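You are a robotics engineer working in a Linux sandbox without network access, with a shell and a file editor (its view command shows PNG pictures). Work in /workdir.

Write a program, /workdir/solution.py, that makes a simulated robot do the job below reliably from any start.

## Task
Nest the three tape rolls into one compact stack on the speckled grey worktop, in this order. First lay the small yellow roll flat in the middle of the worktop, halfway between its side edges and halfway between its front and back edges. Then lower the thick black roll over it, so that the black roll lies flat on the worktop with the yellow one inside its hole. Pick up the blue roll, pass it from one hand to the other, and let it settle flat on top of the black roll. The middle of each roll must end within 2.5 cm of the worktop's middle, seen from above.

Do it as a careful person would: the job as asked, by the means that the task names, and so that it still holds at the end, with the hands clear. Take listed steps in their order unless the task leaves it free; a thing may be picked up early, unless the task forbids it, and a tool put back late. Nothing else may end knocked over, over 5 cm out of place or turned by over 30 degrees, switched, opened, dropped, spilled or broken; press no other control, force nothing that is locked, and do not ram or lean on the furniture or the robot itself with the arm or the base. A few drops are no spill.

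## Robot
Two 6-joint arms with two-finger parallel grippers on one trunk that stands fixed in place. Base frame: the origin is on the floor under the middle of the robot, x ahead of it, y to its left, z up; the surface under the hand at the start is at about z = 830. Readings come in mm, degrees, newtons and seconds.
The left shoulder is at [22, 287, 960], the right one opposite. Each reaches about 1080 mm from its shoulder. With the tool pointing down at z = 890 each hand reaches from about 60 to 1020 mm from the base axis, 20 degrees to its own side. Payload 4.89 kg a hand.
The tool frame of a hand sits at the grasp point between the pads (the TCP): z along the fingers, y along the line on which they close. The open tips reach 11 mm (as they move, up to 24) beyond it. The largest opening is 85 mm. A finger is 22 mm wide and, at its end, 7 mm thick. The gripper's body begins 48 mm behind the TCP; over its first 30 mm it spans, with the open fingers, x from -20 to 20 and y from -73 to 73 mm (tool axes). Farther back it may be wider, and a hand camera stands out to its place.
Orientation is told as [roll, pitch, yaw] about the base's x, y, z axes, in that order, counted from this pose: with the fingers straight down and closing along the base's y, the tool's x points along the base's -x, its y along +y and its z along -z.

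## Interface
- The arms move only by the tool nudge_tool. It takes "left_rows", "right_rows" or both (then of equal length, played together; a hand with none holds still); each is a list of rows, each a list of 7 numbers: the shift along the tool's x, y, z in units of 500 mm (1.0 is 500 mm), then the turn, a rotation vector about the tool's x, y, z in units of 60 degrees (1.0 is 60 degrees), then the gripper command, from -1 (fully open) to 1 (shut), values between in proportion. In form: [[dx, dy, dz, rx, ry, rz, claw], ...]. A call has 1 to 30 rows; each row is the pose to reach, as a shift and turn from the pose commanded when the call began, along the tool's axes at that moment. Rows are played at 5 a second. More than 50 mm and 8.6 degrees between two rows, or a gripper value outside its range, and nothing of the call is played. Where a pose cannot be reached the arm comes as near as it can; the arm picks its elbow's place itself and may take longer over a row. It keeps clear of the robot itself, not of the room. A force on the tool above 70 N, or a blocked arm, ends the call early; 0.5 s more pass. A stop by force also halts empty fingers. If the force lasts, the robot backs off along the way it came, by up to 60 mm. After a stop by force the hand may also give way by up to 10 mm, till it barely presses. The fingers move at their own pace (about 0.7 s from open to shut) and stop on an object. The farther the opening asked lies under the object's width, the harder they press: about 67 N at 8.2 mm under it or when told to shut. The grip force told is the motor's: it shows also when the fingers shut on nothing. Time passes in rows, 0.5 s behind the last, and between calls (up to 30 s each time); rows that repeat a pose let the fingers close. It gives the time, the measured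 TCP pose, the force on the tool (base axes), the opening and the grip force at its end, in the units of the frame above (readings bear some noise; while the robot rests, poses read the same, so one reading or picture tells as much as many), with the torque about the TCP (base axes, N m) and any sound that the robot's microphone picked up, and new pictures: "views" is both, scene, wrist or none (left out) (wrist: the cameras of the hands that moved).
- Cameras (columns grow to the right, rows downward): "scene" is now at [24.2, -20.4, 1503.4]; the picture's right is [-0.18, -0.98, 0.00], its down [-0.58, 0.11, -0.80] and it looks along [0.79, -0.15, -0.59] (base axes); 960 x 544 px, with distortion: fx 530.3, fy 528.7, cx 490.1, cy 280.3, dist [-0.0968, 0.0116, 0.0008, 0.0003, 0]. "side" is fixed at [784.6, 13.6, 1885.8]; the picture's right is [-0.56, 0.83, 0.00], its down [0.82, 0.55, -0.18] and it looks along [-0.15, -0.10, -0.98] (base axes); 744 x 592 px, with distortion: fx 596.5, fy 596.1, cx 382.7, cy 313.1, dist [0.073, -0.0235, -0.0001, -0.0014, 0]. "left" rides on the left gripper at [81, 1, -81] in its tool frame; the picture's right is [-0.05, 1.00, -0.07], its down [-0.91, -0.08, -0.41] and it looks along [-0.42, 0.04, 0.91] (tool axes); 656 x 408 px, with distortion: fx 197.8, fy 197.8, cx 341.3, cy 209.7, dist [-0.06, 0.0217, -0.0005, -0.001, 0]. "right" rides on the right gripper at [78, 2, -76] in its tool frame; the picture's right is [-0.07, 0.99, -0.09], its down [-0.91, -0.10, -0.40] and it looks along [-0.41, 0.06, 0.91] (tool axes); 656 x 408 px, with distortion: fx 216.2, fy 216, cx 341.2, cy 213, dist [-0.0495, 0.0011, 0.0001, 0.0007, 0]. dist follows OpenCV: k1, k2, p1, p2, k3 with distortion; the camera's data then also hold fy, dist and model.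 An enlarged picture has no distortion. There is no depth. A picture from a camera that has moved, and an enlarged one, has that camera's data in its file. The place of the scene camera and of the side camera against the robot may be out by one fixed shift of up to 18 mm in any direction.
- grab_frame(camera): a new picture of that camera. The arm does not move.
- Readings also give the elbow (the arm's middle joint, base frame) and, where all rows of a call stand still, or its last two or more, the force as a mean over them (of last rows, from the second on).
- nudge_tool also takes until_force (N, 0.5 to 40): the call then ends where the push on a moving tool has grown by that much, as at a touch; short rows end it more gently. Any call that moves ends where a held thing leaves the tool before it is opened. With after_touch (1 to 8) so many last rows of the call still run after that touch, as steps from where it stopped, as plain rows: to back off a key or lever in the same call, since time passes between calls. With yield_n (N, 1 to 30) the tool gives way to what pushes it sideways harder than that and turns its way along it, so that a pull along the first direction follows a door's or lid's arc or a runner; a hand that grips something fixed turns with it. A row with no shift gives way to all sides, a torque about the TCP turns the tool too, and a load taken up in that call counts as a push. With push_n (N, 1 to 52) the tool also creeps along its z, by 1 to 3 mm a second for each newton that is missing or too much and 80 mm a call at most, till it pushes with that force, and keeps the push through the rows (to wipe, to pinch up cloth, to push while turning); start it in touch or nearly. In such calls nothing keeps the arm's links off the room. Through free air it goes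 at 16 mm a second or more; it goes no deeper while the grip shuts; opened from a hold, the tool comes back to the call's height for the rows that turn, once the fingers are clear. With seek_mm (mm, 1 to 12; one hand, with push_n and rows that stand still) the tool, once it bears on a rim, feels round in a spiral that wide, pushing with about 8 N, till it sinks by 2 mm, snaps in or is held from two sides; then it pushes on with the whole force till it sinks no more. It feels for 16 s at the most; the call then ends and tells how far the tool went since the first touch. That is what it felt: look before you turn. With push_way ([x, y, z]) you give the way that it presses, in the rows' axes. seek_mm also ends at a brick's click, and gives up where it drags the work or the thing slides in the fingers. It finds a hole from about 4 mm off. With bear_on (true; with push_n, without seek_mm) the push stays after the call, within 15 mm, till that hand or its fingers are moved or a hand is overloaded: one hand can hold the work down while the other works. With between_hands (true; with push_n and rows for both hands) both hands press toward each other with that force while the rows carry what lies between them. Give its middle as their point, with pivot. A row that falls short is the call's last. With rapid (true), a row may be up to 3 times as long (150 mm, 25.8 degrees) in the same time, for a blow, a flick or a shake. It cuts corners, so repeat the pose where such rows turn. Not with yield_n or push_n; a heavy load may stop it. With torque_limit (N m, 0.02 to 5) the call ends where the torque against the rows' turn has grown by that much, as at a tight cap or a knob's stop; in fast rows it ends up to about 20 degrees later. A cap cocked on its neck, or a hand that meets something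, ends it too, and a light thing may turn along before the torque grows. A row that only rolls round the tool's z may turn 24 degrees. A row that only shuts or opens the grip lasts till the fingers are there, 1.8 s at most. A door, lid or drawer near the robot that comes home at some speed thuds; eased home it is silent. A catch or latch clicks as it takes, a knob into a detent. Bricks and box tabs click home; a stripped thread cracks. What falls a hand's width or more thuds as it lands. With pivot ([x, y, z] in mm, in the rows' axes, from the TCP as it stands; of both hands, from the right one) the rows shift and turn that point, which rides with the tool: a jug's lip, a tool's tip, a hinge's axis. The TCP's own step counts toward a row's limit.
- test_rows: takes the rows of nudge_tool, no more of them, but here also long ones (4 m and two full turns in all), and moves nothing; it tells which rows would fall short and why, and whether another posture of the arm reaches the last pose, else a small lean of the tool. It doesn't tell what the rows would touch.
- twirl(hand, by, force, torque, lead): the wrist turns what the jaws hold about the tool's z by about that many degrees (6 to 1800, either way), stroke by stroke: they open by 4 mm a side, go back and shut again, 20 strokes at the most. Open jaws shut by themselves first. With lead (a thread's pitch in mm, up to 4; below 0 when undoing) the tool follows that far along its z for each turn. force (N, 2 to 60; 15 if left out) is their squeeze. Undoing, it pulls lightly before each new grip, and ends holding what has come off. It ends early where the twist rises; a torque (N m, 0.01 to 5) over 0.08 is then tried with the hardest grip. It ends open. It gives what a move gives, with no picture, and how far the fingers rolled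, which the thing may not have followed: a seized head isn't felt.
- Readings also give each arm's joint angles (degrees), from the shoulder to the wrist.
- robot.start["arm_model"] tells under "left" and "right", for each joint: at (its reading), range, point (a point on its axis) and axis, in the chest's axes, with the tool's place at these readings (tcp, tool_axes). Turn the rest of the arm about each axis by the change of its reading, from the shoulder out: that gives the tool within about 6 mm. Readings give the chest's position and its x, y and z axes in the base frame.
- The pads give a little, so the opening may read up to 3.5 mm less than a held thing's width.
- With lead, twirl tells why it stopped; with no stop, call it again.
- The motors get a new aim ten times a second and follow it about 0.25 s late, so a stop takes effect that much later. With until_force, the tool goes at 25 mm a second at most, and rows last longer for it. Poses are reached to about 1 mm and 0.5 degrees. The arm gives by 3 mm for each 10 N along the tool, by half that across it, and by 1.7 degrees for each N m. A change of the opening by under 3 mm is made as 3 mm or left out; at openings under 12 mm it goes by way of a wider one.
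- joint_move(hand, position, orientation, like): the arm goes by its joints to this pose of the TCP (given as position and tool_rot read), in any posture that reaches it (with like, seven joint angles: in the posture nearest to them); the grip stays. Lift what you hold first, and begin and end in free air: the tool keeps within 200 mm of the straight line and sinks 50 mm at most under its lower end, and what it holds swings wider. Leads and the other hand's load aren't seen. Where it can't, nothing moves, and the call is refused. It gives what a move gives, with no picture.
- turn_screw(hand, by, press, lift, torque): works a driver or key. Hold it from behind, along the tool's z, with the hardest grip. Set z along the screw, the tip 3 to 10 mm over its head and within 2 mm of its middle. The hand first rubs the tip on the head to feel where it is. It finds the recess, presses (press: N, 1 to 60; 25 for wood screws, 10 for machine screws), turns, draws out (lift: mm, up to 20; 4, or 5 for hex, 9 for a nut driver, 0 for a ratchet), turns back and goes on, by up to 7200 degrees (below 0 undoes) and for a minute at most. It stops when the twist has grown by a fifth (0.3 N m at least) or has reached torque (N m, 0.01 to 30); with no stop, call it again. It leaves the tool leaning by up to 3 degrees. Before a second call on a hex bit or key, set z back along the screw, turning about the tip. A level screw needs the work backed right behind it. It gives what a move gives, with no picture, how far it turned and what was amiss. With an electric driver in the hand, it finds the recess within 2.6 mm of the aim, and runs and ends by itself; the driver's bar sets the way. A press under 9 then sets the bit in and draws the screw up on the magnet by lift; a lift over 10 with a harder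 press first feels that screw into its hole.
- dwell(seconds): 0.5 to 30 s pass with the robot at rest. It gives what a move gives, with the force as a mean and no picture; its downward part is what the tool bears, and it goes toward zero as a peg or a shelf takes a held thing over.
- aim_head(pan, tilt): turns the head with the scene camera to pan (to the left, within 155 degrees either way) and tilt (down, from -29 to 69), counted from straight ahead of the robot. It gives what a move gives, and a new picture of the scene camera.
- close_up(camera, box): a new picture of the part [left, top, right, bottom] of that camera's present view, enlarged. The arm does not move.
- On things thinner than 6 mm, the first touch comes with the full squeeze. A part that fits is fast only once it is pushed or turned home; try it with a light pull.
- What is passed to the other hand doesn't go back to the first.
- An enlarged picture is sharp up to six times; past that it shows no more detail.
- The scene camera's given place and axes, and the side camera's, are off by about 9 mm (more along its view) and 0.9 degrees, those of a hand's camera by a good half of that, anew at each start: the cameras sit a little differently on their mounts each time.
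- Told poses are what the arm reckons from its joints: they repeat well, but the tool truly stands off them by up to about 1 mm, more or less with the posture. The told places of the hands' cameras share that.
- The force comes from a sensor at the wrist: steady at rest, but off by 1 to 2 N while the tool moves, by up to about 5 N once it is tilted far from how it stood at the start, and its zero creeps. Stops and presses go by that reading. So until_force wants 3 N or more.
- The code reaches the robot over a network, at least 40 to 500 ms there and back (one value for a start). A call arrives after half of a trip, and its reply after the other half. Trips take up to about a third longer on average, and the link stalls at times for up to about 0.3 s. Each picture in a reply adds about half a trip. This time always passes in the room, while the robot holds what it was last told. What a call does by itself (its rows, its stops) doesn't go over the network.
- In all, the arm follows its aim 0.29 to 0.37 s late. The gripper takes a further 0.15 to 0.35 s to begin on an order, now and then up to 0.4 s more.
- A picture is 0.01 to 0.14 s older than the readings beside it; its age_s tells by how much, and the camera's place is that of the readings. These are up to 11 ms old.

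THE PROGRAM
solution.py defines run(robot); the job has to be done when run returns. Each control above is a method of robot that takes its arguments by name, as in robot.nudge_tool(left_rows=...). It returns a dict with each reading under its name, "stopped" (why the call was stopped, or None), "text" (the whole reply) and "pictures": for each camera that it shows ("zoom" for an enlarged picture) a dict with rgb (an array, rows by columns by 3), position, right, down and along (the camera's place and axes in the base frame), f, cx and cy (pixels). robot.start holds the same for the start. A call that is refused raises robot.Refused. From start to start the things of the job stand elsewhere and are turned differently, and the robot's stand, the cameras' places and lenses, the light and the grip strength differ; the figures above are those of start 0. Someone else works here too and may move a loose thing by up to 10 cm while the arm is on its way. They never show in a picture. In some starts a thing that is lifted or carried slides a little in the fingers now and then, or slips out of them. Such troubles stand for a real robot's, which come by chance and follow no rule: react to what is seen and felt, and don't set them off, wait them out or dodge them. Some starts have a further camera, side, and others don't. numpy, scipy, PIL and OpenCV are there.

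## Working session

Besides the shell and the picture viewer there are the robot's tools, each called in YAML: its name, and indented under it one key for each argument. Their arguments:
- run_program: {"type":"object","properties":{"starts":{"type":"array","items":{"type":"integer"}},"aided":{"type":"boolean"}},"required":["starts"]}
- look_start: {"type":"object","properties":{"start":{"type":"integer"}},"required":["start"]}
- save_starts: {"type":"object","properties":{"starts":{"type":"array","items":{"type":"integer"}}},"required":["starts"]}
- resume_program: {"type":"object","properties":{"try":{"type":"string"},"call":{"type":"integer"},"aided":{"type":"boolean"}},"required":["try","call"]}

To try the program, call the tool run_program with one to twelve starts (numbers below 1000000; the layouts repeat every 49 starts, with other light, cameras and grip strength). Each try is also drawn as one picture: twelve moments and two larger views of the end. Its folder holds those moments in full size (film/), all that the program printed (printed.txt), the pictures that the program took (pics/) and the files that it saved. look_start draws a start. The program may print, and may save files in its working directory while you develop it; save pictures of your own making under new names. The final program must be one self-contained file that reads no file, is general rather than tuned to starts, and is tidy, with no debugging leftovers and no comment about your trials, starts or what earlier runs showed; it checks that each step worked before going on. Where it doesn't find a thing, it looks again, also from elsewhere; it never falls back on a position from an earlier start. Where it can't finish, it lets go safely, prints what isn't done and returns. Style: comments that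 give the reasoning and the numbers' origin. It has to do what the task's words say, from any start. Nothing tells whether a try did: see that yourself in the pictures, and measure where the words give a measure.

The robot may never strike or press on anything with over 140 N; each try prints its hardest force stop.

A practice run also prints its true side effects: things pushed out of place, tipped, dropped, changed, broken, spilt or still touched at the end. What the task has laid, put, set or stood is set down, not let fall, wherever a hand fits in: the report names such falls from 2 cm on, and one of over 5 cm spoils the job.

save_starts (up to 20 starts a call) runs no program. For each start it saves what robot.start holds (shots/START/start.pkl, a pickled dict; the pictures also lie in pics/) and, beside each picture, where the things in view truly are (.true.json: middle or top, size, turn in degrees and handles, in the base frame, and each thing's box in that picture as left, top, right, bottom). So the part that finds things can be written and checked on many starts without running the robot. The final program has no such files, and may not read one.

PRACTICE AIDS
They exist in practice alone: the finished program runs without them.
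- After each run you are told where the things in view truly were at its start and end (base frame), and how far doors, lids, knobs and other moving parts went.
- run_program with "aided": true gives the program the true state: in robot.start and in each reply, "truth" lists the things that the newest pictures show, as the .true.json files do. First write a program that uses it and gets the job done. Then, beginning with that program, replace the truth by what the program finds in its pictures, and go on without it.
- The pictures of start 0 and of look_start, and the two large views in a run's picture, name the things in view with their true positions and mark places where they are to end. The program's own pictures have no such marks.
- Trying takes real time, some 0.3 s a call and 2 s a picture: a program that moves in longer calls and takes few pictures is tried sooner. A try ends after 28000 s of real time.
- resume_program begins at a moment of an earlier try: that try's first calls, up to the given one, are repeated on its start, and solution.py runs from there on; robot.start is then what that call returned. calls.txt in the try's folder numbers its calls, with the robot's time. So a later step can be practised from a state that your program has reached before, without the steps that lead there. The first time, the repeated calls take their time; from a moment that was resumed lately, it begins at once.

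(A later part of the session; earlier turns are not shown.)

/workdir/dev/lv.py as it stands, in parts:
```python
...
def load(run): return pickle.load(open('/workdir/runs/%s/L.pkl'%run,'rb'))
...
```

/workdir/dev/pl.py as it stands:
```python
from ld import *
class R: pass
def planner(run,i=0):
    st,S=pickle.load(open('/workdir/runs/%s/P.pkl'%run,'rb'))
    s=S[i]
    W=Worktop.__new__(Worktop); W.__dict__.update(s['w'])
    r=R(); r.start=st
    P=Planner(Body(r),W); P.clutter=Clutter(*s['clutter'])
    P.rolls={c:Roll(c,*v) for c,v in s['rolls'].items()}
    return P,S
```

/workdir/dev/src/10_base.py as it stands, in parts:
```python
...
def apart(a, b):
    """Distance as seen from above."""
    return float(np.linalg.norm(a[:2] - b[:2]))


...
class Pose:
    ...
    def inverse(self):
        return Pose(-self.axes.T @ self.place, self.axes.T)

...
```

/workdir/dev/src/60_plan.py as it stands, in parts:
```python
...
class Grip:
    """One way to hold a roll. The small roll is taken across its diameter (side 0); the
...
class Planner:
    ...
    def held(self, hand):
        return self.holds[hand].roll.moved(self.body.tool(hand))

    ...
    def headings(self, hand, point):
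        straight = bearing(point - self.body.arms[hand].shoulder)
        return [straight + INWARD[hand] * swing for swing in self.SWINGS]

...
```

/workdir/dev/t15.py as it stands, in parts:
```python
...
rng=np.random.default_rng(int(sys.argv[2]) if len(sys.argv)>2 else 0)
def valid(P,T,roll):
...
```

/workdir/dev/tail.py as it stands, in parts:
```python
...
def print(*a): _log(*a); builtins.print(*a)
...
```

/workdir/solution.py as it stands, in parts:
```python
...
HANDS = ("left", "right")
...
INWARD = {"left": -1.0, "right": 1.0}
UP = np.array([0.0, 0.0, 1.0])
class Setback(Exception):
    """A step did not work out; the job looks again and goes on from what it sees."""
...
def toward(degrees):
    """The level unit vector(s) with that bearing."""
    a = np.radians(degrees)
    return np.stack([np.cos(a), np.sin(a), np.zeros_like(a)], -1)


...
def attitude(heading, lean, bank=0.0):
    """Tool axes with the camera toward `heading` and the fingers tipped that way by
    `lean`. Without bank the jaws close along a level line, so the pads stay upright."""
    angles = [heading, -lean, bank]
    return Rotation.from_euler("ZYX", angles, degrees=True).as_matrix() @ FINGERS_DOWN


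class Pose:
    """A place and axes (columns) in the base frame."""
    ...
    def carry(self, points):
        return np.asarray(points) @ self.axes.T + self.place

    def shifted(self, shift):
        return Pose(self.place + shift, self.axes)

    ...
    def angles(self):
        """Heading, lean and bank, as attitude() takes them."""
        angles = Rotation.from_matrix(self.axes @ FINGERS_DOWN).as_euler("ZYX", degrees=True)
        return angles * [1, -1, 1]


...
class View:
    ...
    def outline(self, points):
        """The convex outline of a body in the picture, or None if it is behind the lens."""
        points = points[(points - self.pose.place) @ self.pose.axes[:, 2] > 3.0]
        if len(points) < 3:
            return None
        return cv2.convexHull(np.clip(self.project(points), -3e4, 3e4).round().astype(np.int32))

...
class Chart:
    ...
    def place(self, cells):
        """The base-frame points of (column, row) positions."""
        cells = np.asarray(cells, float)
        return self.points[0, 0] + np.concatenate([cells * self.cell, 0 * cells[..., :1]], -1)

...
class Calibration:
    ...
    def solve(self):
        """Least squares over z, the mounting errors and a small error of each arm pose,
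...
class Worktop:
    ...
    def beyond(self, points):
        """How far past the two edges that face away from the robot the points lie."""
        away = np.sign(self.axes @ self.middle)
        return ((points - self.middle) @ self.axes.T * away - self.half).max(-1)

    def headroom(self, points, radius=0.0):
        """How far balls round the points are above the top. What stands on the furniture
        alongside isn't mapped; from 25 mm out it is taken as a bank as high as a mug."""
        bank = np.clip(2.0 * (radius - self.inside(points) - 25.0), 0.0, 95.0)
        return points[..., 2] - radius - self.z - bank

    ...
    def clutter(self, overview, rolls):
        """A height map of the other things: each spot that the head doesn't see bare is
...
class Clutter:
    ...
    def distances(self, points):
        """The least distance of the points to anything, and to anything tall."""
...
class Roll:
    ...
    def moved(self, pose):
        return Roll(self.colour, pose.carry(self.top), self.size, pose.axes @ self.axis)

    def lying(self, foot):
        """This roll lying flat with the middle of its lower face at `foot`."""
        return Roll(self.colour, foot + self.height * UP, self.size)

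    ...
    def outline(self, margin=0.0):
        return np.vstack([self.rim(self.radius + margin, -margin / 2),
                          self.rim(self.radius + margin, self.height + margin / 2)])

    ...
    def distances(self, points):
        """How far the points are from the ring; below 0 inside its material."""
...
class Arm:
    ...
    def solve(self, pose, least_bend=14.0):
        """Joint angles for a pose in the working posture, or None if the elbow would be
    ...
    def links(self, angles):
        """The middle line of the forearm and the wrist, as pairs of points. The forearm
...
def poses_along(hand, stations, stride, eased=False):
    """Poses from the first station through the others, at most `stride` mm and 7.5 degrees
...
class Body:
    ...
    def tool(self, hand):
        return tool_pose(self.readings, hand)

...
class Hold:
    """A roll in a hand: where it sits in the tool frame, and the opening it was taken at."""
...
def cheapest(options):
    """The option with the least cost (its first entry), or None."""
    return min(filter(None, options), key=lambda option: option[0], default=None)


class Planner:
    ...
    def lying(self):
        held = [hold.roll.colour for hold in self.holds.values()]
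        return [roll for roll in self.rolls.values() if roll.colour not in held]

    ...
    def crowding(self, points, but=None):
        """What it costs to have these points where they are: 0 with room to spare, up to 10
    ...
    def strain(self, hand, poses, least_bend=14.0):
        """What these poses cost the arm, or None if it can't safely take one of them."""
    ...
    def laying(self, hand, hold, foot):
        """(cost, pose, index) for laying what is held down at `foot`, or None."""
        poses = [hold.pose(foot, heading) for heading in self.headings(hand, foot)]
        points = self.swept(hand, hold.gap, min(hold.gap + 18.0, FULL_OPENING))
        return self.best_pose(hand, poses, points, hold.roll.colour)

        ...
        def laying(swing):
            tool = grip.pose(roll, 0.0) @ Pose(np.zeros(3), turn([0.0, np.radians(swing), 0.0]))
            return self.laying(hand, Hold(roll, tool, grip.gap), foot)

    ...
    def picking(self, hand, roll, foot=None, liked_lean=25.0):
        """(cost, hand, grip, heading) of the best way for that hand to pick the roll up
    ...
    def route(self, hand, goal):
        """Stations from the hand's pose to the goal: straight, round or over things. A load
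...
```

run_program:
  starts: [49,100,150,201,252,303,354,405,456,507,557,610]
  aided: false

```text
start 49: the program ran to its end; ended at 283 s after 153 calls; force stops 0; side effects: none; picture: runs/016_start49/film.png
truly, at the start (base frame, mm): insulating tape middle [647.0, -59.0, 839.0], turned -126.0 degrees; hobby chest worktop top [878.0, -162.0, 830.0], turned -138.0 degrees; duct tape middle [864.0, 19.0, 853.0], turned -134.0 degrees; masking tape middle [747.0, -115.0, 842.0], turned 43.0 degrees; purple filament spool middle [637.0, -592.0, 880.0], turned -125.0 degrees; paint brush middle [863.0, -354.0, 838.0], turned -67.0 degrees; green filament spool middle [495.0, -673.0, 880.0], turned -129.0 degrees
truly, at the end (base frame, mm): insulating tape middle [875.0, -162.0, 839.0], turned -141.0 degrees; hobby chest worktop top [878.0, -162.0, 830.0], turned -138.0 degrees; duct tape middle [875.0, -161.0, 853.0], turned -145.0 degrees; masking tape middle [874.0, -160.0, 888.0], turned -22.0 degrees; lid middle [290.0, -699.0, 948.0], turned -114.0 degrees; green filament spool middle [495.0, -673.0, 880.0], turned -129.0 degrees; silica bead jar middle [290.0, -699.0, 905.0], turned -114.0 degrees; purple filament spool middle [637.0, -592.0, 880.0], turned -125.0 degrees
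truly, parts that move: top hobby chest drawer slides from 0 (shut) to 424 (open) mm: 0 at the start, 0 to 0 on the way, 0 at the end; second hobby chest drawer slides from 0 (shut) to 424 (open) mm: 0 at the start, 0 to 0 on the way, 0 at the end; third hobby chest drawer slides from 0 (shut) to 424 (open) mm: 0 at the start, 0 to 0 on the way, 0 at the end
done; off the middle by 3 mm (blue), 1 mm (black), 1 mm (yellow)

start 100: the program ran to its end; ended at 312 s after 178 calls; force stops 0; side effects: none; picture: runs/016_start100/film.png
truly, at the start (base frame, mm): insulating tape middle [983.0, -73.0, 896.0], turned 37.0 degrees; hobby chest worktop top [926.0, 19.0, 886.0], turned -131.0 degrees; duct tape middle [920.0, 326.0, 911.0], turned -56.0 degrees; masking tape middle [813.0, 109.0, 899.0], turned 153.0 degrees
truly, at the end (base frame, mm): insulating tape middle [925.0, 18.0, 896.0], turned 45.0 degrees; hobby chest worktop top [926.0, 19.0, 886.0], turned -131.0 degrees; duct tape middle [925.0, 19.0, 911.0], turned -82.0 degrees; masking tape middle [925.0, 18.0, 948.0], turned -84.0 degrees; lid middle [412.0, -688.0, 1013.0], turned -131.0 degrees; silica bead jar middle [412.0, -688.0, 967.0], turned -131.0 degrees; green filament spool middle [555.0, -629.0, 939.0], turned -102.0 degrees; purple filament spool middle [714.0, -445.0, 939.0], turned -91.0 degrees; white desiccant cup middle [304.0, -798.0, 953.0], turned -131.0 degrees
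truly, parts that move: top hobby chest drawer slides from 0 (shut) to 456 (open) mm: 0 at the start, 0 to 0 on the way, 0 at the end; second hobby chest drawer slides from 0 (shut) to 456 (open) mm: 0 at the start, 0 to 0 on the way, 0 at the end; third hobby chest drawer slides from 0 (shut) to 456 (open) mm: 0 at the start, 0 to 0 on the way, 0 at the end
setback: the black roll has slipped from the fingers
done; off the middle by 1 mm (blue), 1 mm (black), 1 mm (yellow)

start 150: the program ran to its end; ended at 278 s after 150 calls; force stops 0; side effects: none; picture: runs/016_start150/film.png
truly, at the start (base frame, mm): insulating tape middle [631.0, 141.0, 852.0], turned -25.0 degrees; hobby chest worktop top [839.0, -2.0, 842.0], turned -130.0 degrees; duct tape middle [855.0, 253.0, 865.0], turned 59.0 degrees; masking tape middle [634.0, -9.0, 854.0], turned 39.0 degrees; purple filament spool middle [579.0, -366.0, 892.0], turned -96.0 degrees; paint brush middle [844.0, -214.0, 850.0], turned -94.0 degrees
truly, at the end (base frame, mm): insulating tape middle [838.0, -3.0, 852.0], turned -42.0 degrees; hobby chest worktop top [839.0, -2.0, 842.0], turned -130.0 degrees; duct tape middle [838.0, -3.0, 865.0], turned 43.0 degrees; masking tape middle [837.0, -4.0, 900.0], turned -48.0 degrees; green filament spool middle [455.0, -560.0, 892.0], turned 162.0 degrees; lid middle [369.0, -673.0, 961.0], turned -130.0 degrees; purple filament spool middle [579.0, -366.0, 892.0], turned -96.0 degrees; silica bead jar middle [369.0, -673.0, 918.0], turned -130.0 degrees; white desiccant cup middle [269.0, -777.0, 905.0], turned -130.0 degrees
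truly, parts that move: top hobby chest drawer slides from 0 (shut) to 427 (open) mm: 0 at the start, 0 to 0 on the way, 0 at the end; second hobby chest drawer slides from 0 (shut) to 427 (open) mm: 0 at the start, 0 to 0 on the way, 0 at the end; third hobby chest drawer slides from 0 (shut) to 427 (open) mm: 0 at the start, 0 to 0 on the way, 0 at the end
done; off the middle by 2 mm (blue), 2 mm (black), 1 mm (yellow)

start 201: the program ran to its end; ended at 266 s after 157 calls; force stops 0; side effects: none; picture: runs/016_start201/film.png
truly, at the start (base frame, mm): insulating tape middle [610.0, 28.0, 912.0], turned 127.0 degrees; hobby chest worktop top [898.0, -30.0, 901.0], turned -132.0 degrees; duct tape middle [922.0, 239.0, 926.0], turned 156.0 degrees; masking tape middle [665.0, -165.0, 914.0], turned -21.0 degrees; purple filament spool middle [606.0, -453.0, 955.0], turned -125.0 degrees
truly, at the end (base frame, mm): insulating tape middle [897.0, -30.0, 912.0], turned 133.0 degrees; hobby chest worktop top [898.0, -30.0, 901.0], turned -132.0 degrees; duct tape middle [897.0, -30.0, 926.0], turned 140.0 degrees; masking tape middle [897.0, -30.0, 964.0], turned -71.0 degrees; purple filament spool middle [606.0, -453.0, 955.0], turned -125.0 degrees; green filament spool middle [489.0, -659.0, 955.0], turned -87.0 degrees; lid middle [377.0, -759.0, 1030.0], turned 172.0 degrees; silica bead jar middle [377.0, -759.0, 983.0], turned 172.0 degrees
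truly, parts that move: top hobby chest drawer slides from 0 (shut) to 463 (open) mm: 0 at the start, 0 to 0 on the way, 0 at the end; second hobby chest drawer slides from 0 (shut) to 463 (open) mm: 0 at the start, 0 to 0 on the way, 0 at the end; third hobby chest drawer slides from 0 (shut) to 463 (open) mm: 0 at the start, 0 to 0 on the way, 0 at the end
done; off the middle by 1 mm (blue), 1 mm (black), 0 mm (yellow)

start 252: the program ran to its end; ended at 290 s after 169 calls; force stops 0; side effects: none; picture: runs/016_start252/film.png
truly, at the start (base frame, mm): insulating tape middle [837.0, -32.0, 831.0], turned -34.0 degrees; hobby chest worktop top [897.0, -62.0, 822.0], turned -137.0 degrees; duct tape middle [883.0, 139.0, 845.0], turned -139.0 degrees; masking tape middle [631.0, -35.0, 834.0], turned -88.0 degrees; purple filament spool middle [624.0, -450.0, 871.0], turned -77.0 degrees; green filament spool middle [491.0, -573.0, 871.0], turned -147.0 degrees; paint brush middle [865.0, -224.0, 829.0], turned -80.0 degrees
truly, at the end (base frame, mm): insulating tape middle [894.0, -63.0, 831.0], turned -34.0 degrees; hobby chest worktop top [897.0, -62.0, 822.0], turned -137.0 degrees; duct tape middle [894.0, -63.0, 845.0], turned -152.0 degrees; masking tape middle [894.0, -64.0, 879.0], turned -83.0 degrees; lid middle [354.0, -662.0, 939.0], turned -137.0 degrees; green filament spool middle [491.0, -573.0, 871.0], turned -147.0 degrees; silica bead jar middle [354.0, -662.0, 897.0], turned -137.0 degrees; purple filament spool middle [624.0, -450.0, 871.0], turned -77.0 degrees; white desiccant cup middle [243.0, -751.0, 888.0], turned -137.0 degrees
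truly, parts that move: top hobby chest drawer slides from 0 (shut) to 422 (open) mm: 0 at the start, 0 to 0 on the way, 0 at the end; second hobby chest drawer slides from 0 (shut) to 422 (open) mm: 0 at the start, 0 to 0 on the way, 0 at the end; third hobby chest drawer slides from 0 (shut) to 422 (open) mm: 0 at the start, 0 to 0 on the way, 0 at the end
setback: the black roll is no longer where it was
done; off the middle by 3 mm (blue), 1 mm (black), 1 mm (yellow)

start 303: the program ran to its end; ended at 288 s after 152 calls; force stops 0; side effects: none; picture: runs/016_start303/film.png
truly, at the start (base frame, mm): insulating tape middle [655.0, -242.0, 835.0], turned -69.0 degrees; hobby chest worktop top [846.0, -131.0, 826.0], turned -139.0 degrees; duct tape middle [926.0, 89.0, 848.0], turned -38.0 degrees; masking tape middle [583.0, -139.0, 837.0], turned -117.0 degrees; purple filament spool middle [562.0, -454.0, 875.0], turned -97.0 degrees; green filament spool middle [425.0, -628.0, 875.0], turned -149.0 degrees; paint brush middle [756.0, -349.0, 833.0], turned -75.0 degrees
truly, at the end (base frame, mm): insulating tape middle [843.0, -129.0, 835.0], turned -55.0 degrees; hobby chest worktop top [846.0, -131.0, 826.0], turned -139.0 degrees; duct tape middle [842.0, -130.0, 848.0], turned -53.0 degrees; masking tape middle [842.0, -130.0, 883.0], turned -50.0 degrees; purple filament spool middle [562.0, -454.0, 875.0], turned -97.0 degrees; green filament spool middle [425.0, -628.0, 875.0], turned -149.0 degrees; lid middle [284.0, -713.0, 943.0], turned -139.0 degrees; silica bead jar middle [284.0, -713.0, 900.0], turned -139.0 degrees
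truly, parts that move: top hobby chest drawer slides from 0 (shut) to 422 (open) mm: 0 at the start, 0 to 0 on the way, 0 at the end; second hobby chest drawer slides from 0 (shut) to 422 (open) mm: 0 at the start, 0 to 0 on the way, 0 at the end; third hobby chest drawer slides from 0 (shut) to 422 (open) mm: 0 at the start, 0 to 0 on the way, 0 at the end
done; off the middle by 3 mm (blue), 2 mm (black), 2 mm (yellow)

start 354: the program ran to its end; ended at 283 s after 175 calls; force stops 0; side effects: none; picture: runs/016_start354/film.png
truly, at the start (base frame, mm): insulating tape middle [965.0, 21.0, 909.0], turned -28.0 degrees; hobby chest worktop top [888.0, -58.0, 900.0], turned -133.0 degrees; duct tape middle [793.0, 173.0, 925.0], turned -37.0 degrees; masking tape middle [686.0, -142.0, 913.0], turned 14.0 degrees; paint brush middle [833.0, -271.0, 909.0], turned -104.0 degrees; purple filament spool middle [675.0, -531.0, 953.0], turned -114.0 degrees
truly, at the end (base frame, mm): insulating tape middle [886.0, -58.0, 909.0], turned -34.0 degrees; hobby chest worktop top [888.0, -58.0, 900.0], turned -133.0 degrees; duct tape middle [886.0, -58.0, 925.0], turned -80.0 degrees; masking tape middle [886.0, -59.0, 962.0], turned -78.0 degrees; green filament spool middle [489.0, -638.0, 953.0], turned -143.0 degrees; lid middle [347.0, -744.0, 1027.0], turned -133.0 degrees; silica bead jar middle [347.0, -744.0, 981.0], turned -133.0 degrees; purple filament spool middle [675.0, -531.0, 953.0], turned -114.0 degrees
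truly, parts that move: top hobby chest drawer slides from 0 (shut) to 456 (open) mm: 0 at the start, 0 to 0 on the way, 0 at the end; second hobby chest drawer slides from 0 (shut) to 456 (open) mm: 0 at the start, 0 to 0 on the way, 0 at the end; third hobby chest drawer slides from 0 (shut) to 456 (open) mm: 0 at the start, 0 to 0 on the way, 0 at the end
setback: the black roll has slipped from the fingers
done; off the middle by 0 mm (blue), 1 mm (black), 1 mm (yellow)

start 405: the program ran to its end; ended at 261 s after 161 calls; force stops 0; side effects: none; picture: runs/016_start405/film.png
truly, at the start (base frame, mm): insulating tape middle [780.0, 153.0, 810.0], turned 105.0 degrees; hobby chest worktop top [936.0, 1.0, 802.0], turned -131.0 degrees; duct tape middle [911.0, 188.0, 824.0], turned -116.0 degrees; masking tape middle [763.0, -61.0, 814.0], turned -105.0 degrees; purple filament spool middle [711.0, -407.0, 850.0], turned -71.0 degrees
truly, at the end (base frame, mm): insulating tape middle [934.0, 1.0, 810.0], turned 100.0 degrees; hobby chest worktop top [936.0, 1.0, 802.0], turned -131.0 degrees; duct tape middle [933.0, 0.0, 824.0], turned -126.0 degrees; masking tape middle [933.0, -1.0, 858.0], turned 163.0 degrees; lid middle [470.0, -641.0, 917.0], turned -131.0 degrees; silica bead jar middle [470.0, -641.0, 876.0], turned -131.0 degrees; green filament spool middle [595.0, -540.0, 850.0], turned -141.0 degrees; white desiccant cup middle [371.0, -740.0, 864.0], turned -131.0 degrees; purple filament spool middle [711.0, -407.0, 850.0], turned -71.0 degrees
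truly, parts that move: top hobby chest drawer slides from 0 (shut) to 414 (open) mm: 0 at the start, 0 to 0 on the way, 0 at the end; second hobby chest drawer slides from 0 (shut) to 414 (open) mm: 0 at the start, 0 to 0 on the way, 0 at the end; third hobby chest drawer slides from 0 (shut) to 414 (open) mm: 0 at the start, 0 to 0 on the way, 0 at the end
setback: the black roll is no longer where it was
done; off the middle by 3 mm (blue), 2 mm (black), 1 mm (yellow)

start 456: the program ran to its end; ended at 298 s after 178 calls; force stops 0; side effects: none; picture: runs/016_start456/film.png
truly, at the start (base frame, mm): insulating tape middle [849.0, -120.0, 924.0], turned 63.0 degrees; hobby chest worktop top [926.0, -121.0, 913.0], turned -136.0 degrees; duct tape middle [907.0, 76.0, 938.0], turned 25.0 degrees; masking tape middle [651.0, -102.0, 926.0], turned -168.0 degrees; purple filament spool middle [661.0, -564.0, 967.0], turned -45.0 degrees; paint brush middle [855.0, -381.0, 921.0], turned -25.0 degrees
truly, at the end (base frame, mm): insulating tape middle [924.0, -120.0, 924.0], turned 30.0 degrees; hobby chest worktop top [926.0, -121.0, 913.0], turned -136.0 degrees; duct tape middle [923.0, -121.0, 938.0], turned 14.0 degrees; masking tape middle [923.0, -120.0, 976.0], turned 112.0 degrees; purple filament spool middle [661.0, -564.0, 967.0], turned -45.0 degrees; lid middle [342.0, -790.0, 1042.0], turned -136.0 degrees; green filament spool middle [492.0, -739.0, 967.0], turned -147.0 degrees; silica bead jar middle [342.0, -790.0, 995.0], turned -136.0 degrees
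truly, parts that move: top hobby chest drawer slides from 0 (shut) to 463 (open) mm: 0 at the start, 0 to 0 on the way, 0 at the end; second hobby chest drawer slides from 0 (shut) to 463 (open) mm: 0 at the start, 0 to 0 on the way, 0 at the end; third hobby chest drawer slides from 0 (shut) to 463 (open) mm: 0 at the start, 0 to 0 on the way, 0 at the end
setback: the yellow roll is no longer where it was
done; off the middle by 2 mm (blue), 1 mm (black), 1 mm (yellow)

start 507: the program ran to its end; ended at 273 s after 153 calls; force stops 0; side effects: none; picture: runs/016_start507/film.png
truly, at the start (base frame, mm): insulating tape middle [928.0, -67.0, 892.0], turned -20.0 degrees; hobby chest worktop top [871.0, -16.0, 882.0], turned -131.0 degrees; duct tape middle [843.0, 297.0, 907.0], turned -116.0 degrees; masking tape middle [580.0, -83.0, 895.0], turned -125.0 degrees; purple filament spool middle [672.0, -467.0, 935.0], turned -74.0 degrees; paint brush middle [840.0, -294.0, 891.0], turned -44.0 degrees
truly, at the end (base frame, mm): insulating tape middle [870.0, -16.0, 892.0], turned -16.0 degrees; hobby chest worktop top [871.0, -16.0, 882.0], turned -131.0 degrees; duct tape middle [869.0, -16.0, 907.0], turned -137.0 degrees; masking tape middle [869.0, -17.0, 944.0], turned -64.0 degrees; lid middle [359.0, -725.0, 1009.0], turned -131.0 degrees; green filament spool middle [504.0, -656.0, 935.0], turned -161.0 degrees; silica bead jar middle [359.0, -725.0, 963.0], turned -131.0 degrees; purple filament spool middle [672.0, -467.0, 935.0], turned -74.0 degrees
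truly, parts that move: top hobby chest drawer slides from 0 (shut) to 456 (open) mm: 0 at the start, 0 to 0 on the way, 0 at the end; second hobby chest drawer slides from 0 (shut) to 456 (open) mm: 0 at the start, 0 to 0 on the way, 0 at the end; third hobby chest drawer slides from 0 (shut) to 456 (open) mm: 0 at the start, 0 to 0 on the way, 0 at the end
done; off the middle by 1 mm (blue), 1 mm (black), 0 mm (yellow)

start 557: the program ran to its end; ended at 362 s after 190 calls; force stops 0; side effects: none; picture: runs/016_start557/film.png
truly, at the start (base frame, mm): insulating tape middle [799.0, -112.0, 835.0], turned 150.0 degrees; hobby chest worktop top [883.0, -152.0, 826.0], turned -140.0 degrees; duct tape middle [924.0, -17.0, 849.0], turned 24.0 degrees; masking tape middle [637.0, -147.0, 838.0], turned -4.0 degrees; purple filament spool middle [595.0, -526.0, 875.0], turned -80.0 degrees; paint brush middle [851.0, -357.0, 834.0], turned -18.0 degrees; green filament spool middle [458.0, -642.0, 875.0], turned -150.0 degrees
truly, at the end (base frame, mm): insulating tape middle [880.0, -152.0, 835.0], turned 146.0 degrees; hobby chest worktop top [883.0, -152.0, 826.0], turned -140.0 degrees; duct tape middle [879.0, -151.0, 849.0], turned 4.0 degrees; masking tape middle [879.0, -152.0, 883.0], turned -96.0 degrees; green filament spool middle [458.0, -642.0, 875.0], turned -150.0 degrees; purple filament spool middle [595.0, -526.0, 875.0], turned -80.0 degrees; lid middle [318.0, -725.0, 943.0], turned -140.0 degrees; silica bead jar middle [318.0, -725.0, 901.0], turned -140.0 degrees
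truly, parts that move: top hobby chest drawer slides from 0 (shut) to 420 (open) mm: 0 at the start, 0 to 0 on the way, 0 at the end; second hobby chest drawer slides from 0 (shut) to 420 (open) mm: 0 at the start, 0 to 0 on the way, 0 at the end; third hobby chest drawer slides from 0 (shut) to 420 (open) mm: 0 at the start, 0 to 0 on the way, 0 at the end
setback: the black roll is no longer where it was
setback: the left hand has no free way to [862. -22. 921.]
done; off the middle by 2 mm (blue), 2 mm (black), 0 mm (yellow)

start 610: the program ran to its end; ended at 328 s after 161 calls; force stops 0; side effects: none; picture: runs/016_start610/film.png
truly, at the start (base frame, mm): insulating tape middle [676.0, 53.0, 830.0], turned -23.0 degrees; hobby chest worktop top [859.0, 2.0, 821.0], turned -129.0 degrees; duct tape middle [764.0, 206.0, 844.0], turned 54.0 degrees; masking tape middle [574.0, -30.0, 833.0], turned 104.0 degrees; purple filament spool middle [641.0, -419.0, 870.0], turned -69.0 degrees; paint brush middle [832.0, -195.0, 829.0], turned -67.0 degrees; green filament spool middle [527.0, -558.0, 870.0], turned -139.0 degrees
truly, at the end (base frame, mm): insulating tape middle [856.0, 2.0, 830.0], turned -19.0 degrees; hobby chest worktop top [859.0, 2.0, 821.0], turned -129.0 degrees; duct tape middle [857.0, 2.0, 844.0], turned 45.0 degrees; masking tape middle [856.0, 2.0, 878.0], turned 42.0 degrees; lid middle [403.0, -664.0, 938.0], turned -129.0 degrees; green filament spool middle [527.0, -558.0, 870.0], turned -139.0 degrees; silica bead jar middle [403.0, -664.0, 896.0], turned -129.0 degrees; purple filament spool middle [641.0, -419.0, 870.0], turned -69.0 degrees; white desiccant cup middle [305.0, -768.0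, 886.0], turned -129.0 degrees
truly, parts that move: top hobby chest drawer slides from 0 (shut) to 421 (open) mm: 0 at the start, 0 to 0 on the way, 0 at the end; second hobby chest drawer slides from 0 (shut) to 421 (open) mm: 0 at the start, 0 to 0 on the way, 0 at the end; third hobby chest drawer slides from 0 (shut) to 421 (open) mm: 0 at the start, 0 to 0 on the way, 0 at the end
setback: the black roll is no longer where it was
done; off the middle by 1 mm (blue), 0 mm (black), 1 mm (yellow)
```

```bash
cd /workdir/runs/016_start557 && ls . pics | head -70 | tr '\n' ' '; echo; sed -n 62,125p calls.txt | cut -c1-170
```

```text
.: calls.txt film film.png pics printed.txt solution.py  pics: 000_left.json 000_left.png 000_right.json 000_right.png 000_scene.json 000_scene.png 000_side.json 000_side.png 004_scene.json 004_scene.png 005_zoom.json 005_zoom.png 006_zoom.json 006_zoom.png 010_zoom.json 010_zoom.png 014_zoom.json 014_zoom.png 018_zoom.json 018_zoom.png 022_zoom.json 022_zoom.png 025_zoom.json 025_zoom.png 031_zoom.json 031_zoom.png 035_zoom.json 035_zoom.png 039_zoom.json 039_zoom.png 042_zoom.json 042_zoom.png 046_zoom.json 046_zoom.png 047_zoom.json 047_zoom.png 048_zoom.json 048_zoom.png 049_zoom.json 049_zoom.png 053_zoom.json 053_zoom.png 059_zoom.json 059_zoom.png 065_zoom.json 065_zoom.png 070_zoom.json 070_zoom.png 079_zoom.json 079_zoom.png 083_zoom.json 083_zoom.png 088_zoom.json 088_zoom.png 092_zoom.json 092_zoom.png 098_zoom.json 098_zoom.png 103_zoom.json 103_zoom.png 109_zoom.json 
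62 117.4 s close_up
63 125.8 s nudge_tool
64 127.2 s dwell
65 127.5 s close_up
66 129.1 s dwell
67 131.8 s nudge_tool
68 136.4 s nudge_tool
69 136.7 s close_up
70 143.7 s nudge_tool
71 145.0 s dwell
72 145.3 s close_up
73 147.2 s nudge_tool
74 148.5 s dwell
75 151.0 s nudge_tool
76 152.4 s dwell
77 152.7 s close_up
78 155.2 s nudge_tool
79 157.2 s nudge_tool
80 158.6 s dwell
81 159.9 s dwell
82 160.2 s close_up
83 162.4 s dwell
84 165.1 s nudge_tool
85 166.4 s dwell
86 167.8 s dwell
87 168.1 s close_up
88 169.7 s dwell
89 172.7 s nudge_tool
90 175.7 s nudge_tool
91 178.0 s nudge_tool
92 180.1 s nudge_tool
93 182.8 s nudge_tool
94 187.0 s nudge_tool
95 187.3 s close_up
96 194.7 s nudge_tool
97 196.1 s dwell
98 196.4 s close_up
99 198.3 s nudge_tool
100 199.7 s dwell
101 201.2 s nudge_tool
102 202.6 s dwell
103 204.1 s nudge_tool
104 206.6 s nudge_tool
105 207.9 s dwell
106 208.3 s close_up
107 210.9 s nudge_tool
108 213.0 s nudge_tool
109 214.3 s dwell
110 215.7 s dwell
111 216.0 s close_up
112 219.1 s nudge_tool
113 220.4 s dwell
114 221.7 s dwell
115 222.0 s close_up
116 223.6 s dwell
117 223.9 s close_up
118 227.1 s nudge_tool
119 228.4 s dwell
120 229.8 s dwell
121 230.1 s close_up
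122 231.7 s dwell
123 233.2 s nudge_tool
124 234.6 s dwell
125 237.4 s nudge_tool
```

View /workdir/runs/016_start557/film.png

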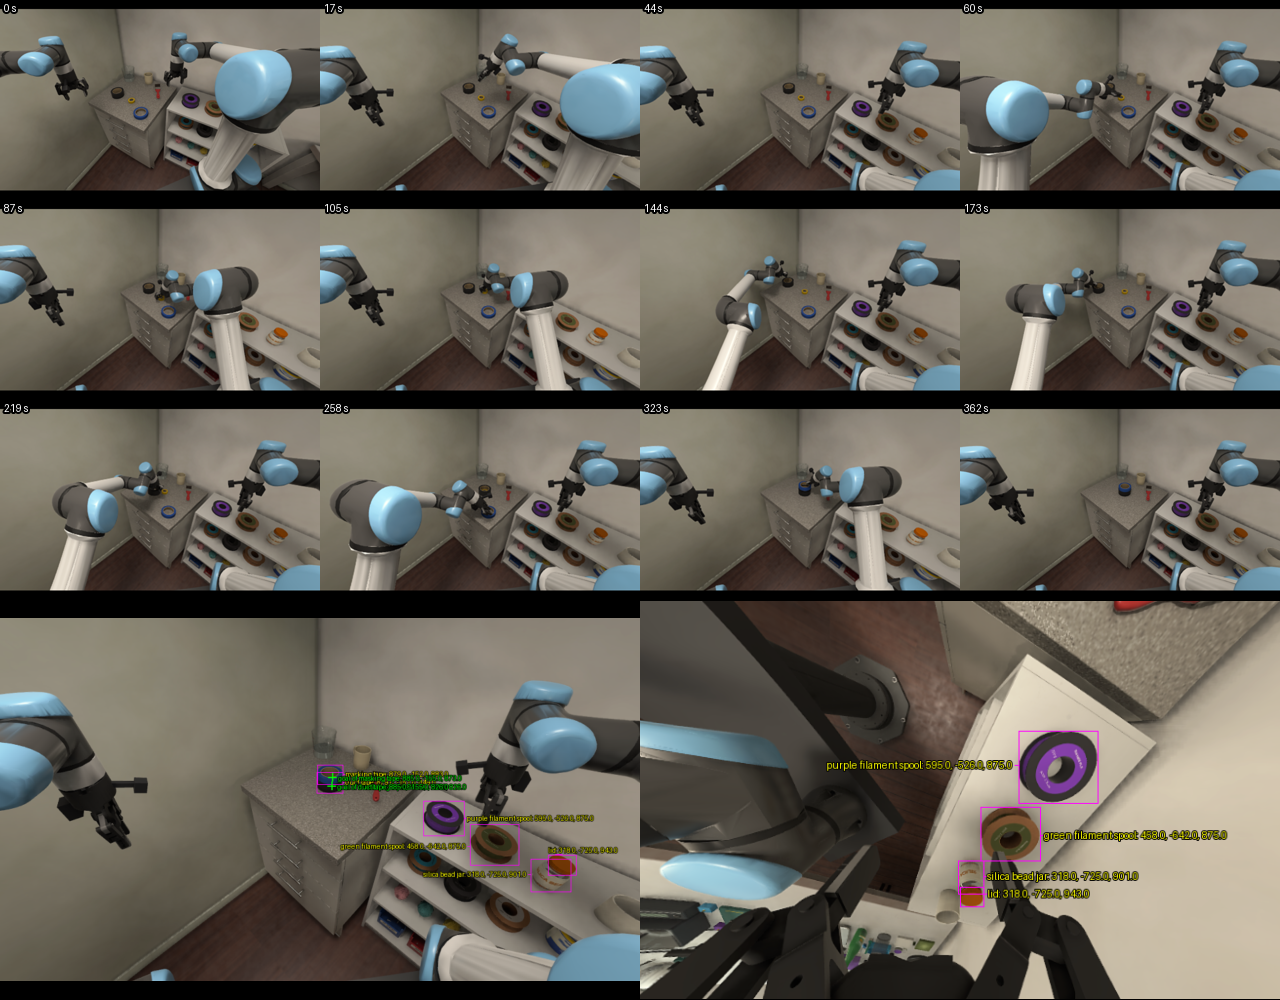

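```bash
cd /workdir/dev && cp ../solution.py final_v1.py && cat > t32.py <<'EOF'
from t15 import *
import sys
def why(P,hand,goal):
    start=P.body.tool(hand); pts=P.outline(hand); arm=P.body.arms[hand]; out=[]
    for pose in [start]+poses_along(hand,[start,goal],40.):
        a=arm.solve(pose,6.)
        if a is None: out.append('IK'); continue
        w=np.vstack([np.linspace(p,q,5) for p,q in arm.links(a)[1:]])
        out.append('c%d z%d h%d b%d k%d'%(P.crowding(pose.carry(pts)),w[:,2].min()-55-P.worktop.z-70,P.worktop.headroom(w,55).min(),-P.worktop.beyond(w).max(),P.clutter.distances(w)[0]-55))
    return '%s %s -> %s %s: %s'%(start.place.round(),start.angles().round(),goal.place.round(),goal.angles().round(),out)
def chain(P,colour,r,foot,hover):
    tools={}; P.body.tool=lambda h:tools[h]
    pk=cheapest(P.picking(h,r,foot) for h in HANDS)
    if pk is None: return 'nopick'
    _,hand,grip,heading=pk
    park=Pose([400.,P.body.arms[hand].shoulder[1]-35,P.worktop.z+270],attitude(60*INWARD[hand],0))
    tools[hand]=park; P.body.opening[hand]=grip.opening; P.body.gap=lambda h:grip.opening
    pose=grip.pose(r,heading)
    def go(tag,goal):
        try: P.route(hand,goal)
        except Setback: raise Setback(tag+' '+hand+' '+why(P,hand,goal))
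        tools[hand]=goal
    try:
        go('approach',pose.shifted(45*UP))
        P.holds[hand]=Hold(r,pose,grip.gap); tools[hand]=pose.shifted(42*UP)
        lay=P.laying(hand,P.holds[hand],foot)[1]
        if colour=='black':
            hd=lay.angles()[0]; pts=P.outline(hand); o=[]
            for sw,ri in itertools.product((0.,-30.,30.),(0.,15.,40.)):
                s=lay.shifted((hover+ri)*UP-100*toward(hd+sw))
                if P.strain(hand,[s]) is not None: o.append((P.crowding(s.carry(pts))+abs(sw)/30+ri/8,s))
            if o: go('aim',cheapest(o)[1])
        go('poise',lay.shifted(hover*UP))
        P.holds.clear(); P.rolls[colour]=r.lying(foot); tools[hand]=lay.shifted(45*UP)
        go('park',park)
    except Setback as e: return str(e)
    finally: P.holds.clear()
if __name__=='__main__':
  for run in sorted(glob.glob('../runs/'+sys.argv[1])):
    run=run.split('/')[-1]
    P,S=planner(run,0); T=S[-1]['T']; mid=P.worktop.middle; n=0
    for colour in ('yellow','black'):
        r0=P.rolls[colour]
        for a in range(0,360,45):
            r=r0.moved(Pose(toward(a+rng.uniform(0,45))*rng.uniform(50,100),np.eye(3)))
            P.rolls[colour]=r
            if not valid(P,T,r): continue
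            n+=1; e=chain(P,colour,r,mid,14 if colour=='yellow' else 33)
            if e: print('  ',colour,r.top.round(),e)
        P.rolls[colour]=r0.lying(mid)
    print(run,n,flush=True)
EOF
(timeout 560 python3 t32.py '012*' > o1.txt 2>&1 & timeout 560 python3 t32.py '013_start[23][0-6]' > o2.txt 2>&1; wait); cut -c1-420 o1.txt o2.txt
```

```text
012_start18 14
012_start20 13
012_start21 13
012_start22 9
012_start23 9
012_start24 14
013_start20 12
013_start21 14
013_start25 11
013_start26 13
013_start30 6
013_start31 14
   yellow [1034. -193.  839.] nopick
   black [1071.   31.  867.] nopick
013_start32 13
013_start35 13
```

```bash
cd /workdir/dev && python3 - <<'EOF'
import json
for n in ('070','079','083','088'):
    d=json.load(open('../runs/016_start557/pics/%s_zoom.json'%n)); print(n,{k:d[k] for k in ('position','along')})
EOF
cat > t33.py <<'EOF'
import sys; part=int(sys.argv[1]); sys.argv=sys.argv[:1]
from t32 import *
P,S=planner('012_start18',0); T=S[-1]['T']; mid=P.worktop.middle
print({k:t['centre'] for k,t in T.items() if k in('mug','measuring jug','paint brush')})
P.rolls['yellow']=P.rolls['yellow'].lying(mid); r0=P.rolls['black']
for a in range(-30+part*10,100,20):
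  for d in (55,70,85,100):
    r=r0.moved(Pose(toward(float(a))*d,np.eye(3))); P.rolls['black']=r
    if not valid(P,T,r): continue
    e=chain(P,'black',r,mid,33)
    if e: print(a,d,r.top.round(),e,flush=True)
EOF
(timeout 560 python3 t33.py 0 > o1.txt 2>&1 & timeout 560 python3 t33.py 1 > o2.txt 2>&1; wait); cut -c1-520 o1.txt o2.txt
```

```text
070 {'position': [918.0, -143.8, 971.3], 'along': [-0.0239, -0.0616, -0.9978]}
079 {'position': [24.0, -9.6, 1500.2], 'along': [0.7843, -0.0677, -0.6167]}
083 {'position': [980.4, -44.7, 1025.6], 'along': [-0.002, -0.0514, -0.9986]}
088 {'position': [24.1, -9.5, 1500.2], 'along': [0.7843, -0.0677, -0.6167]}
{'paint brush': [851.0, -357.0, 834.0], 'mug': [1029.0, -318.0, 873.0], 'measuring jug': [1122.0, -159.0, 892.0]}
{'paint brush': [851.0, -357.0, 834.0], 'mug': [1029.0, -318.0, 873.0], 'measuring jug': [1122.0, -159.0, 892.0]}
```

```bash
cd /workdir/dev && python3 - <<'EOF'
import json,glob,cv2,numpy as np
fs=sorted(glob.glob('../runs/016_start557/pics/*_zoom.png'))
fs=[f for f in fs if 88<=int(f.split('/')[-1][:3])<=125][:6]
ims=[]
for f in fs:
    d=json.load(open(f[:-3]+'json')); print(f[-12:],{k:d[k] for k in ('position','along','down')})
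    im=cv2.imread(f); s=min(420/im.shape[1],300/im.shape[0]); im=cv2.resize(im,None,fx=s,fy=s,interpolation=cv2.INTER_AREA)
    c=np.zeros((300,420,3),np.uint8); c[:im.shape[0],:im.shape[1]]=im; cv2.putText(c,f[-12:-9],(5,20),0,.6,(0,255,0),2); ims.append(c)
cv2.imwrite('m557.png',np.vstack([np.hstack(ims[:3]),np.hstack(ims[3:6])]))
EOF
```

```text
088_zoom.png {'position': [24.1, -9.5, 1500.2], 'along': [0.7843, -0.0677, -0.6167], 'down': [-0.6144, 0.0531, -0.7872]}
092_zoom.png {'position': [1037.9, 21.1, 1032.5], 'along': [0.158, -0.096, -0.9828], 'down': [-0.8801, 0.4375, -0.1842]}
098_zoom.png {'position': [1040.4, 21.7, 987.3], 'along': [0.1578, -0.0962, -0.9828], 'down': [-0.8803, 0.4372, -0.1842]}
103_zoom.png {'position': [1041.3, 21.7, 1028.8], 'along': [0.1585, -0.0935, -0.9829], 'down': [-0.8802, 0.4377, -0.1835]}
109_zoom.png {'position': [947.8, 106.4, 1022.9], 'along': [0.1695, -0.0915, -0.9813], 'down': [-0.8949, 0.4028, -0.1921]}
119_zoom.png {'position': [24.1, -9.5, 1500.2], 'along': [0.7843, -0.0677, -0.6167], 'down': [-0.6144, 0.053, -0.7872]}
```

View /workdir/dev/m557.png

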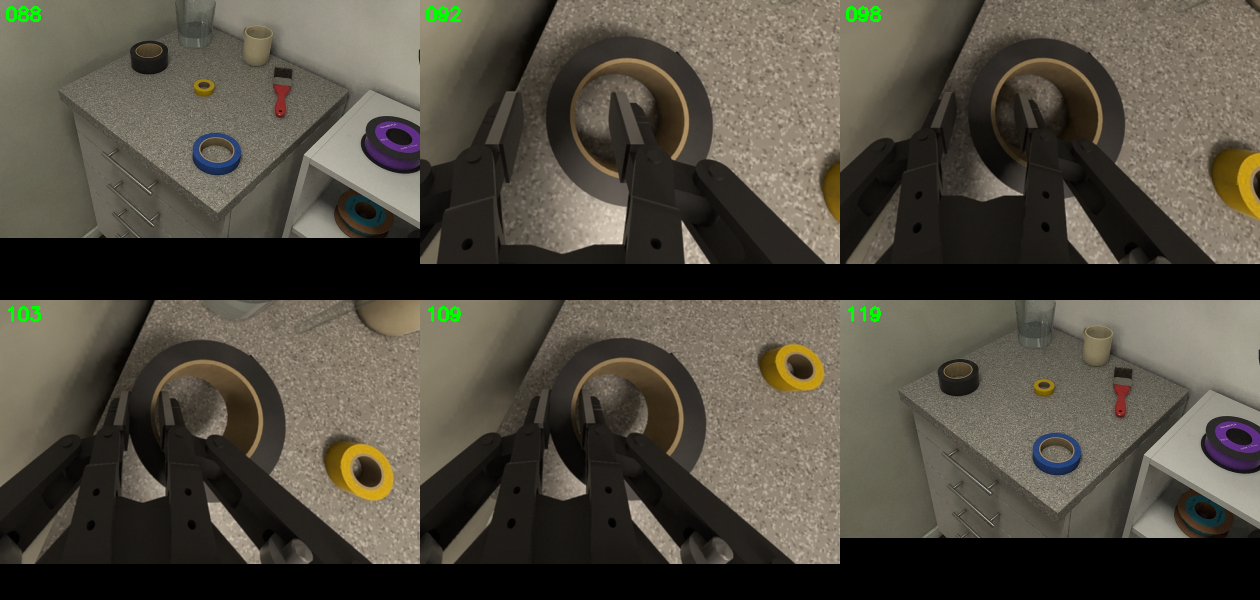

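```bash
cd /workdir/dev && cat > t34.py <<'EOF'
from t32 import *
import json
P,S=planner('012_start18',0); mid=P.worktop.middle
P.rolls['yellow']=P.rolls['yellow'].lying(mid)
d=json.load(open('../runs/016_start557/pics/103_zoom.json'))
cam=Pose(d['position'],Rotation.from_matrix(np.column_stack([d['right'],d['down'],d['along']])).as_matrix())
tool=cam@P.body.mounts['left'].inverse(); print(tool.place,tool.angles())
P.body.tool=lambda h:tool
for side in (1,-1):
    g=Grip(P.rolls['black'],side,35,20); r=P.rolls['black']
    hold=Hold(r,g.pose(r,0.),g.gap); P.holds['left']=hold
    print(side,P.held('left').top)
    lay=P.laying('left',hold,mid); print(lay and (lay[0],lay[1].place,lay[1].angles()))
    for hd in P.headings('left',mid):
        p=hold.pose(mid,hd)
        for sw in (0,-30,30):
            s=p.shifted(33*UP-100*toward(hd+sw))
            if apart(s.place,np.array([862,-22.]))<15: print(round(hd),sw,s.place,why(P,'left',s))
EOF
python3 t34.py
```

```text
[1029.    26.5  919. ] [-24.7  39.3  -3.8]
1 [1056.1   60.6  911.9]
(np.float64(2.190114743029029), array([ 843.9, -175.4,  876.4]), array([-46.9,  35. ,  -0. ]))
-125 30 [858.7 -21.1 909.4] [1029.   27.  919.] [-25.  39.  -4.] -> [859. -21. 909.] [-125.   35.    0.]: ['c7 z93 h68 b33 k316', 'c3 z96 h71 b30 k341', 'c0 z99 h74 b26 k349', 'c0 z104 h79 b23 k357', 'c0 z109 h84 b20 k362', 'c0 z115 h90 b17 k945', 'c0 z122 h97 b15 k945', 'c0 z129 h104 b13 k945', 'c0 z137 h112 b11 k945', 'c0 z146 h121 b10 k945', 'IK', 'IK', 'IK', 'IK', 'IK']
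-1 [1017.   -15.8  916.2]
(np.float64(2.1758290287433146), array([ 900.7, -113.1,  876.4]), array([-37.9,  35. ,  -0. ]))
-38 -30 [863.1 -20.5 909.4] [1029.   27.  919.] [-25.  39.  -4.] -> [863. -20. 909.] [-38.  35.  -0.]: ['c0 z93 h68 b33 k316', 'c0 z95 h70 b58 k348', 'c0 z97 h72 b83 k368', 'c0 z99 h74 b107 k386', 'c0 z100 h75 b132 k404', 'c0 z102 h77 b157 k414']
```

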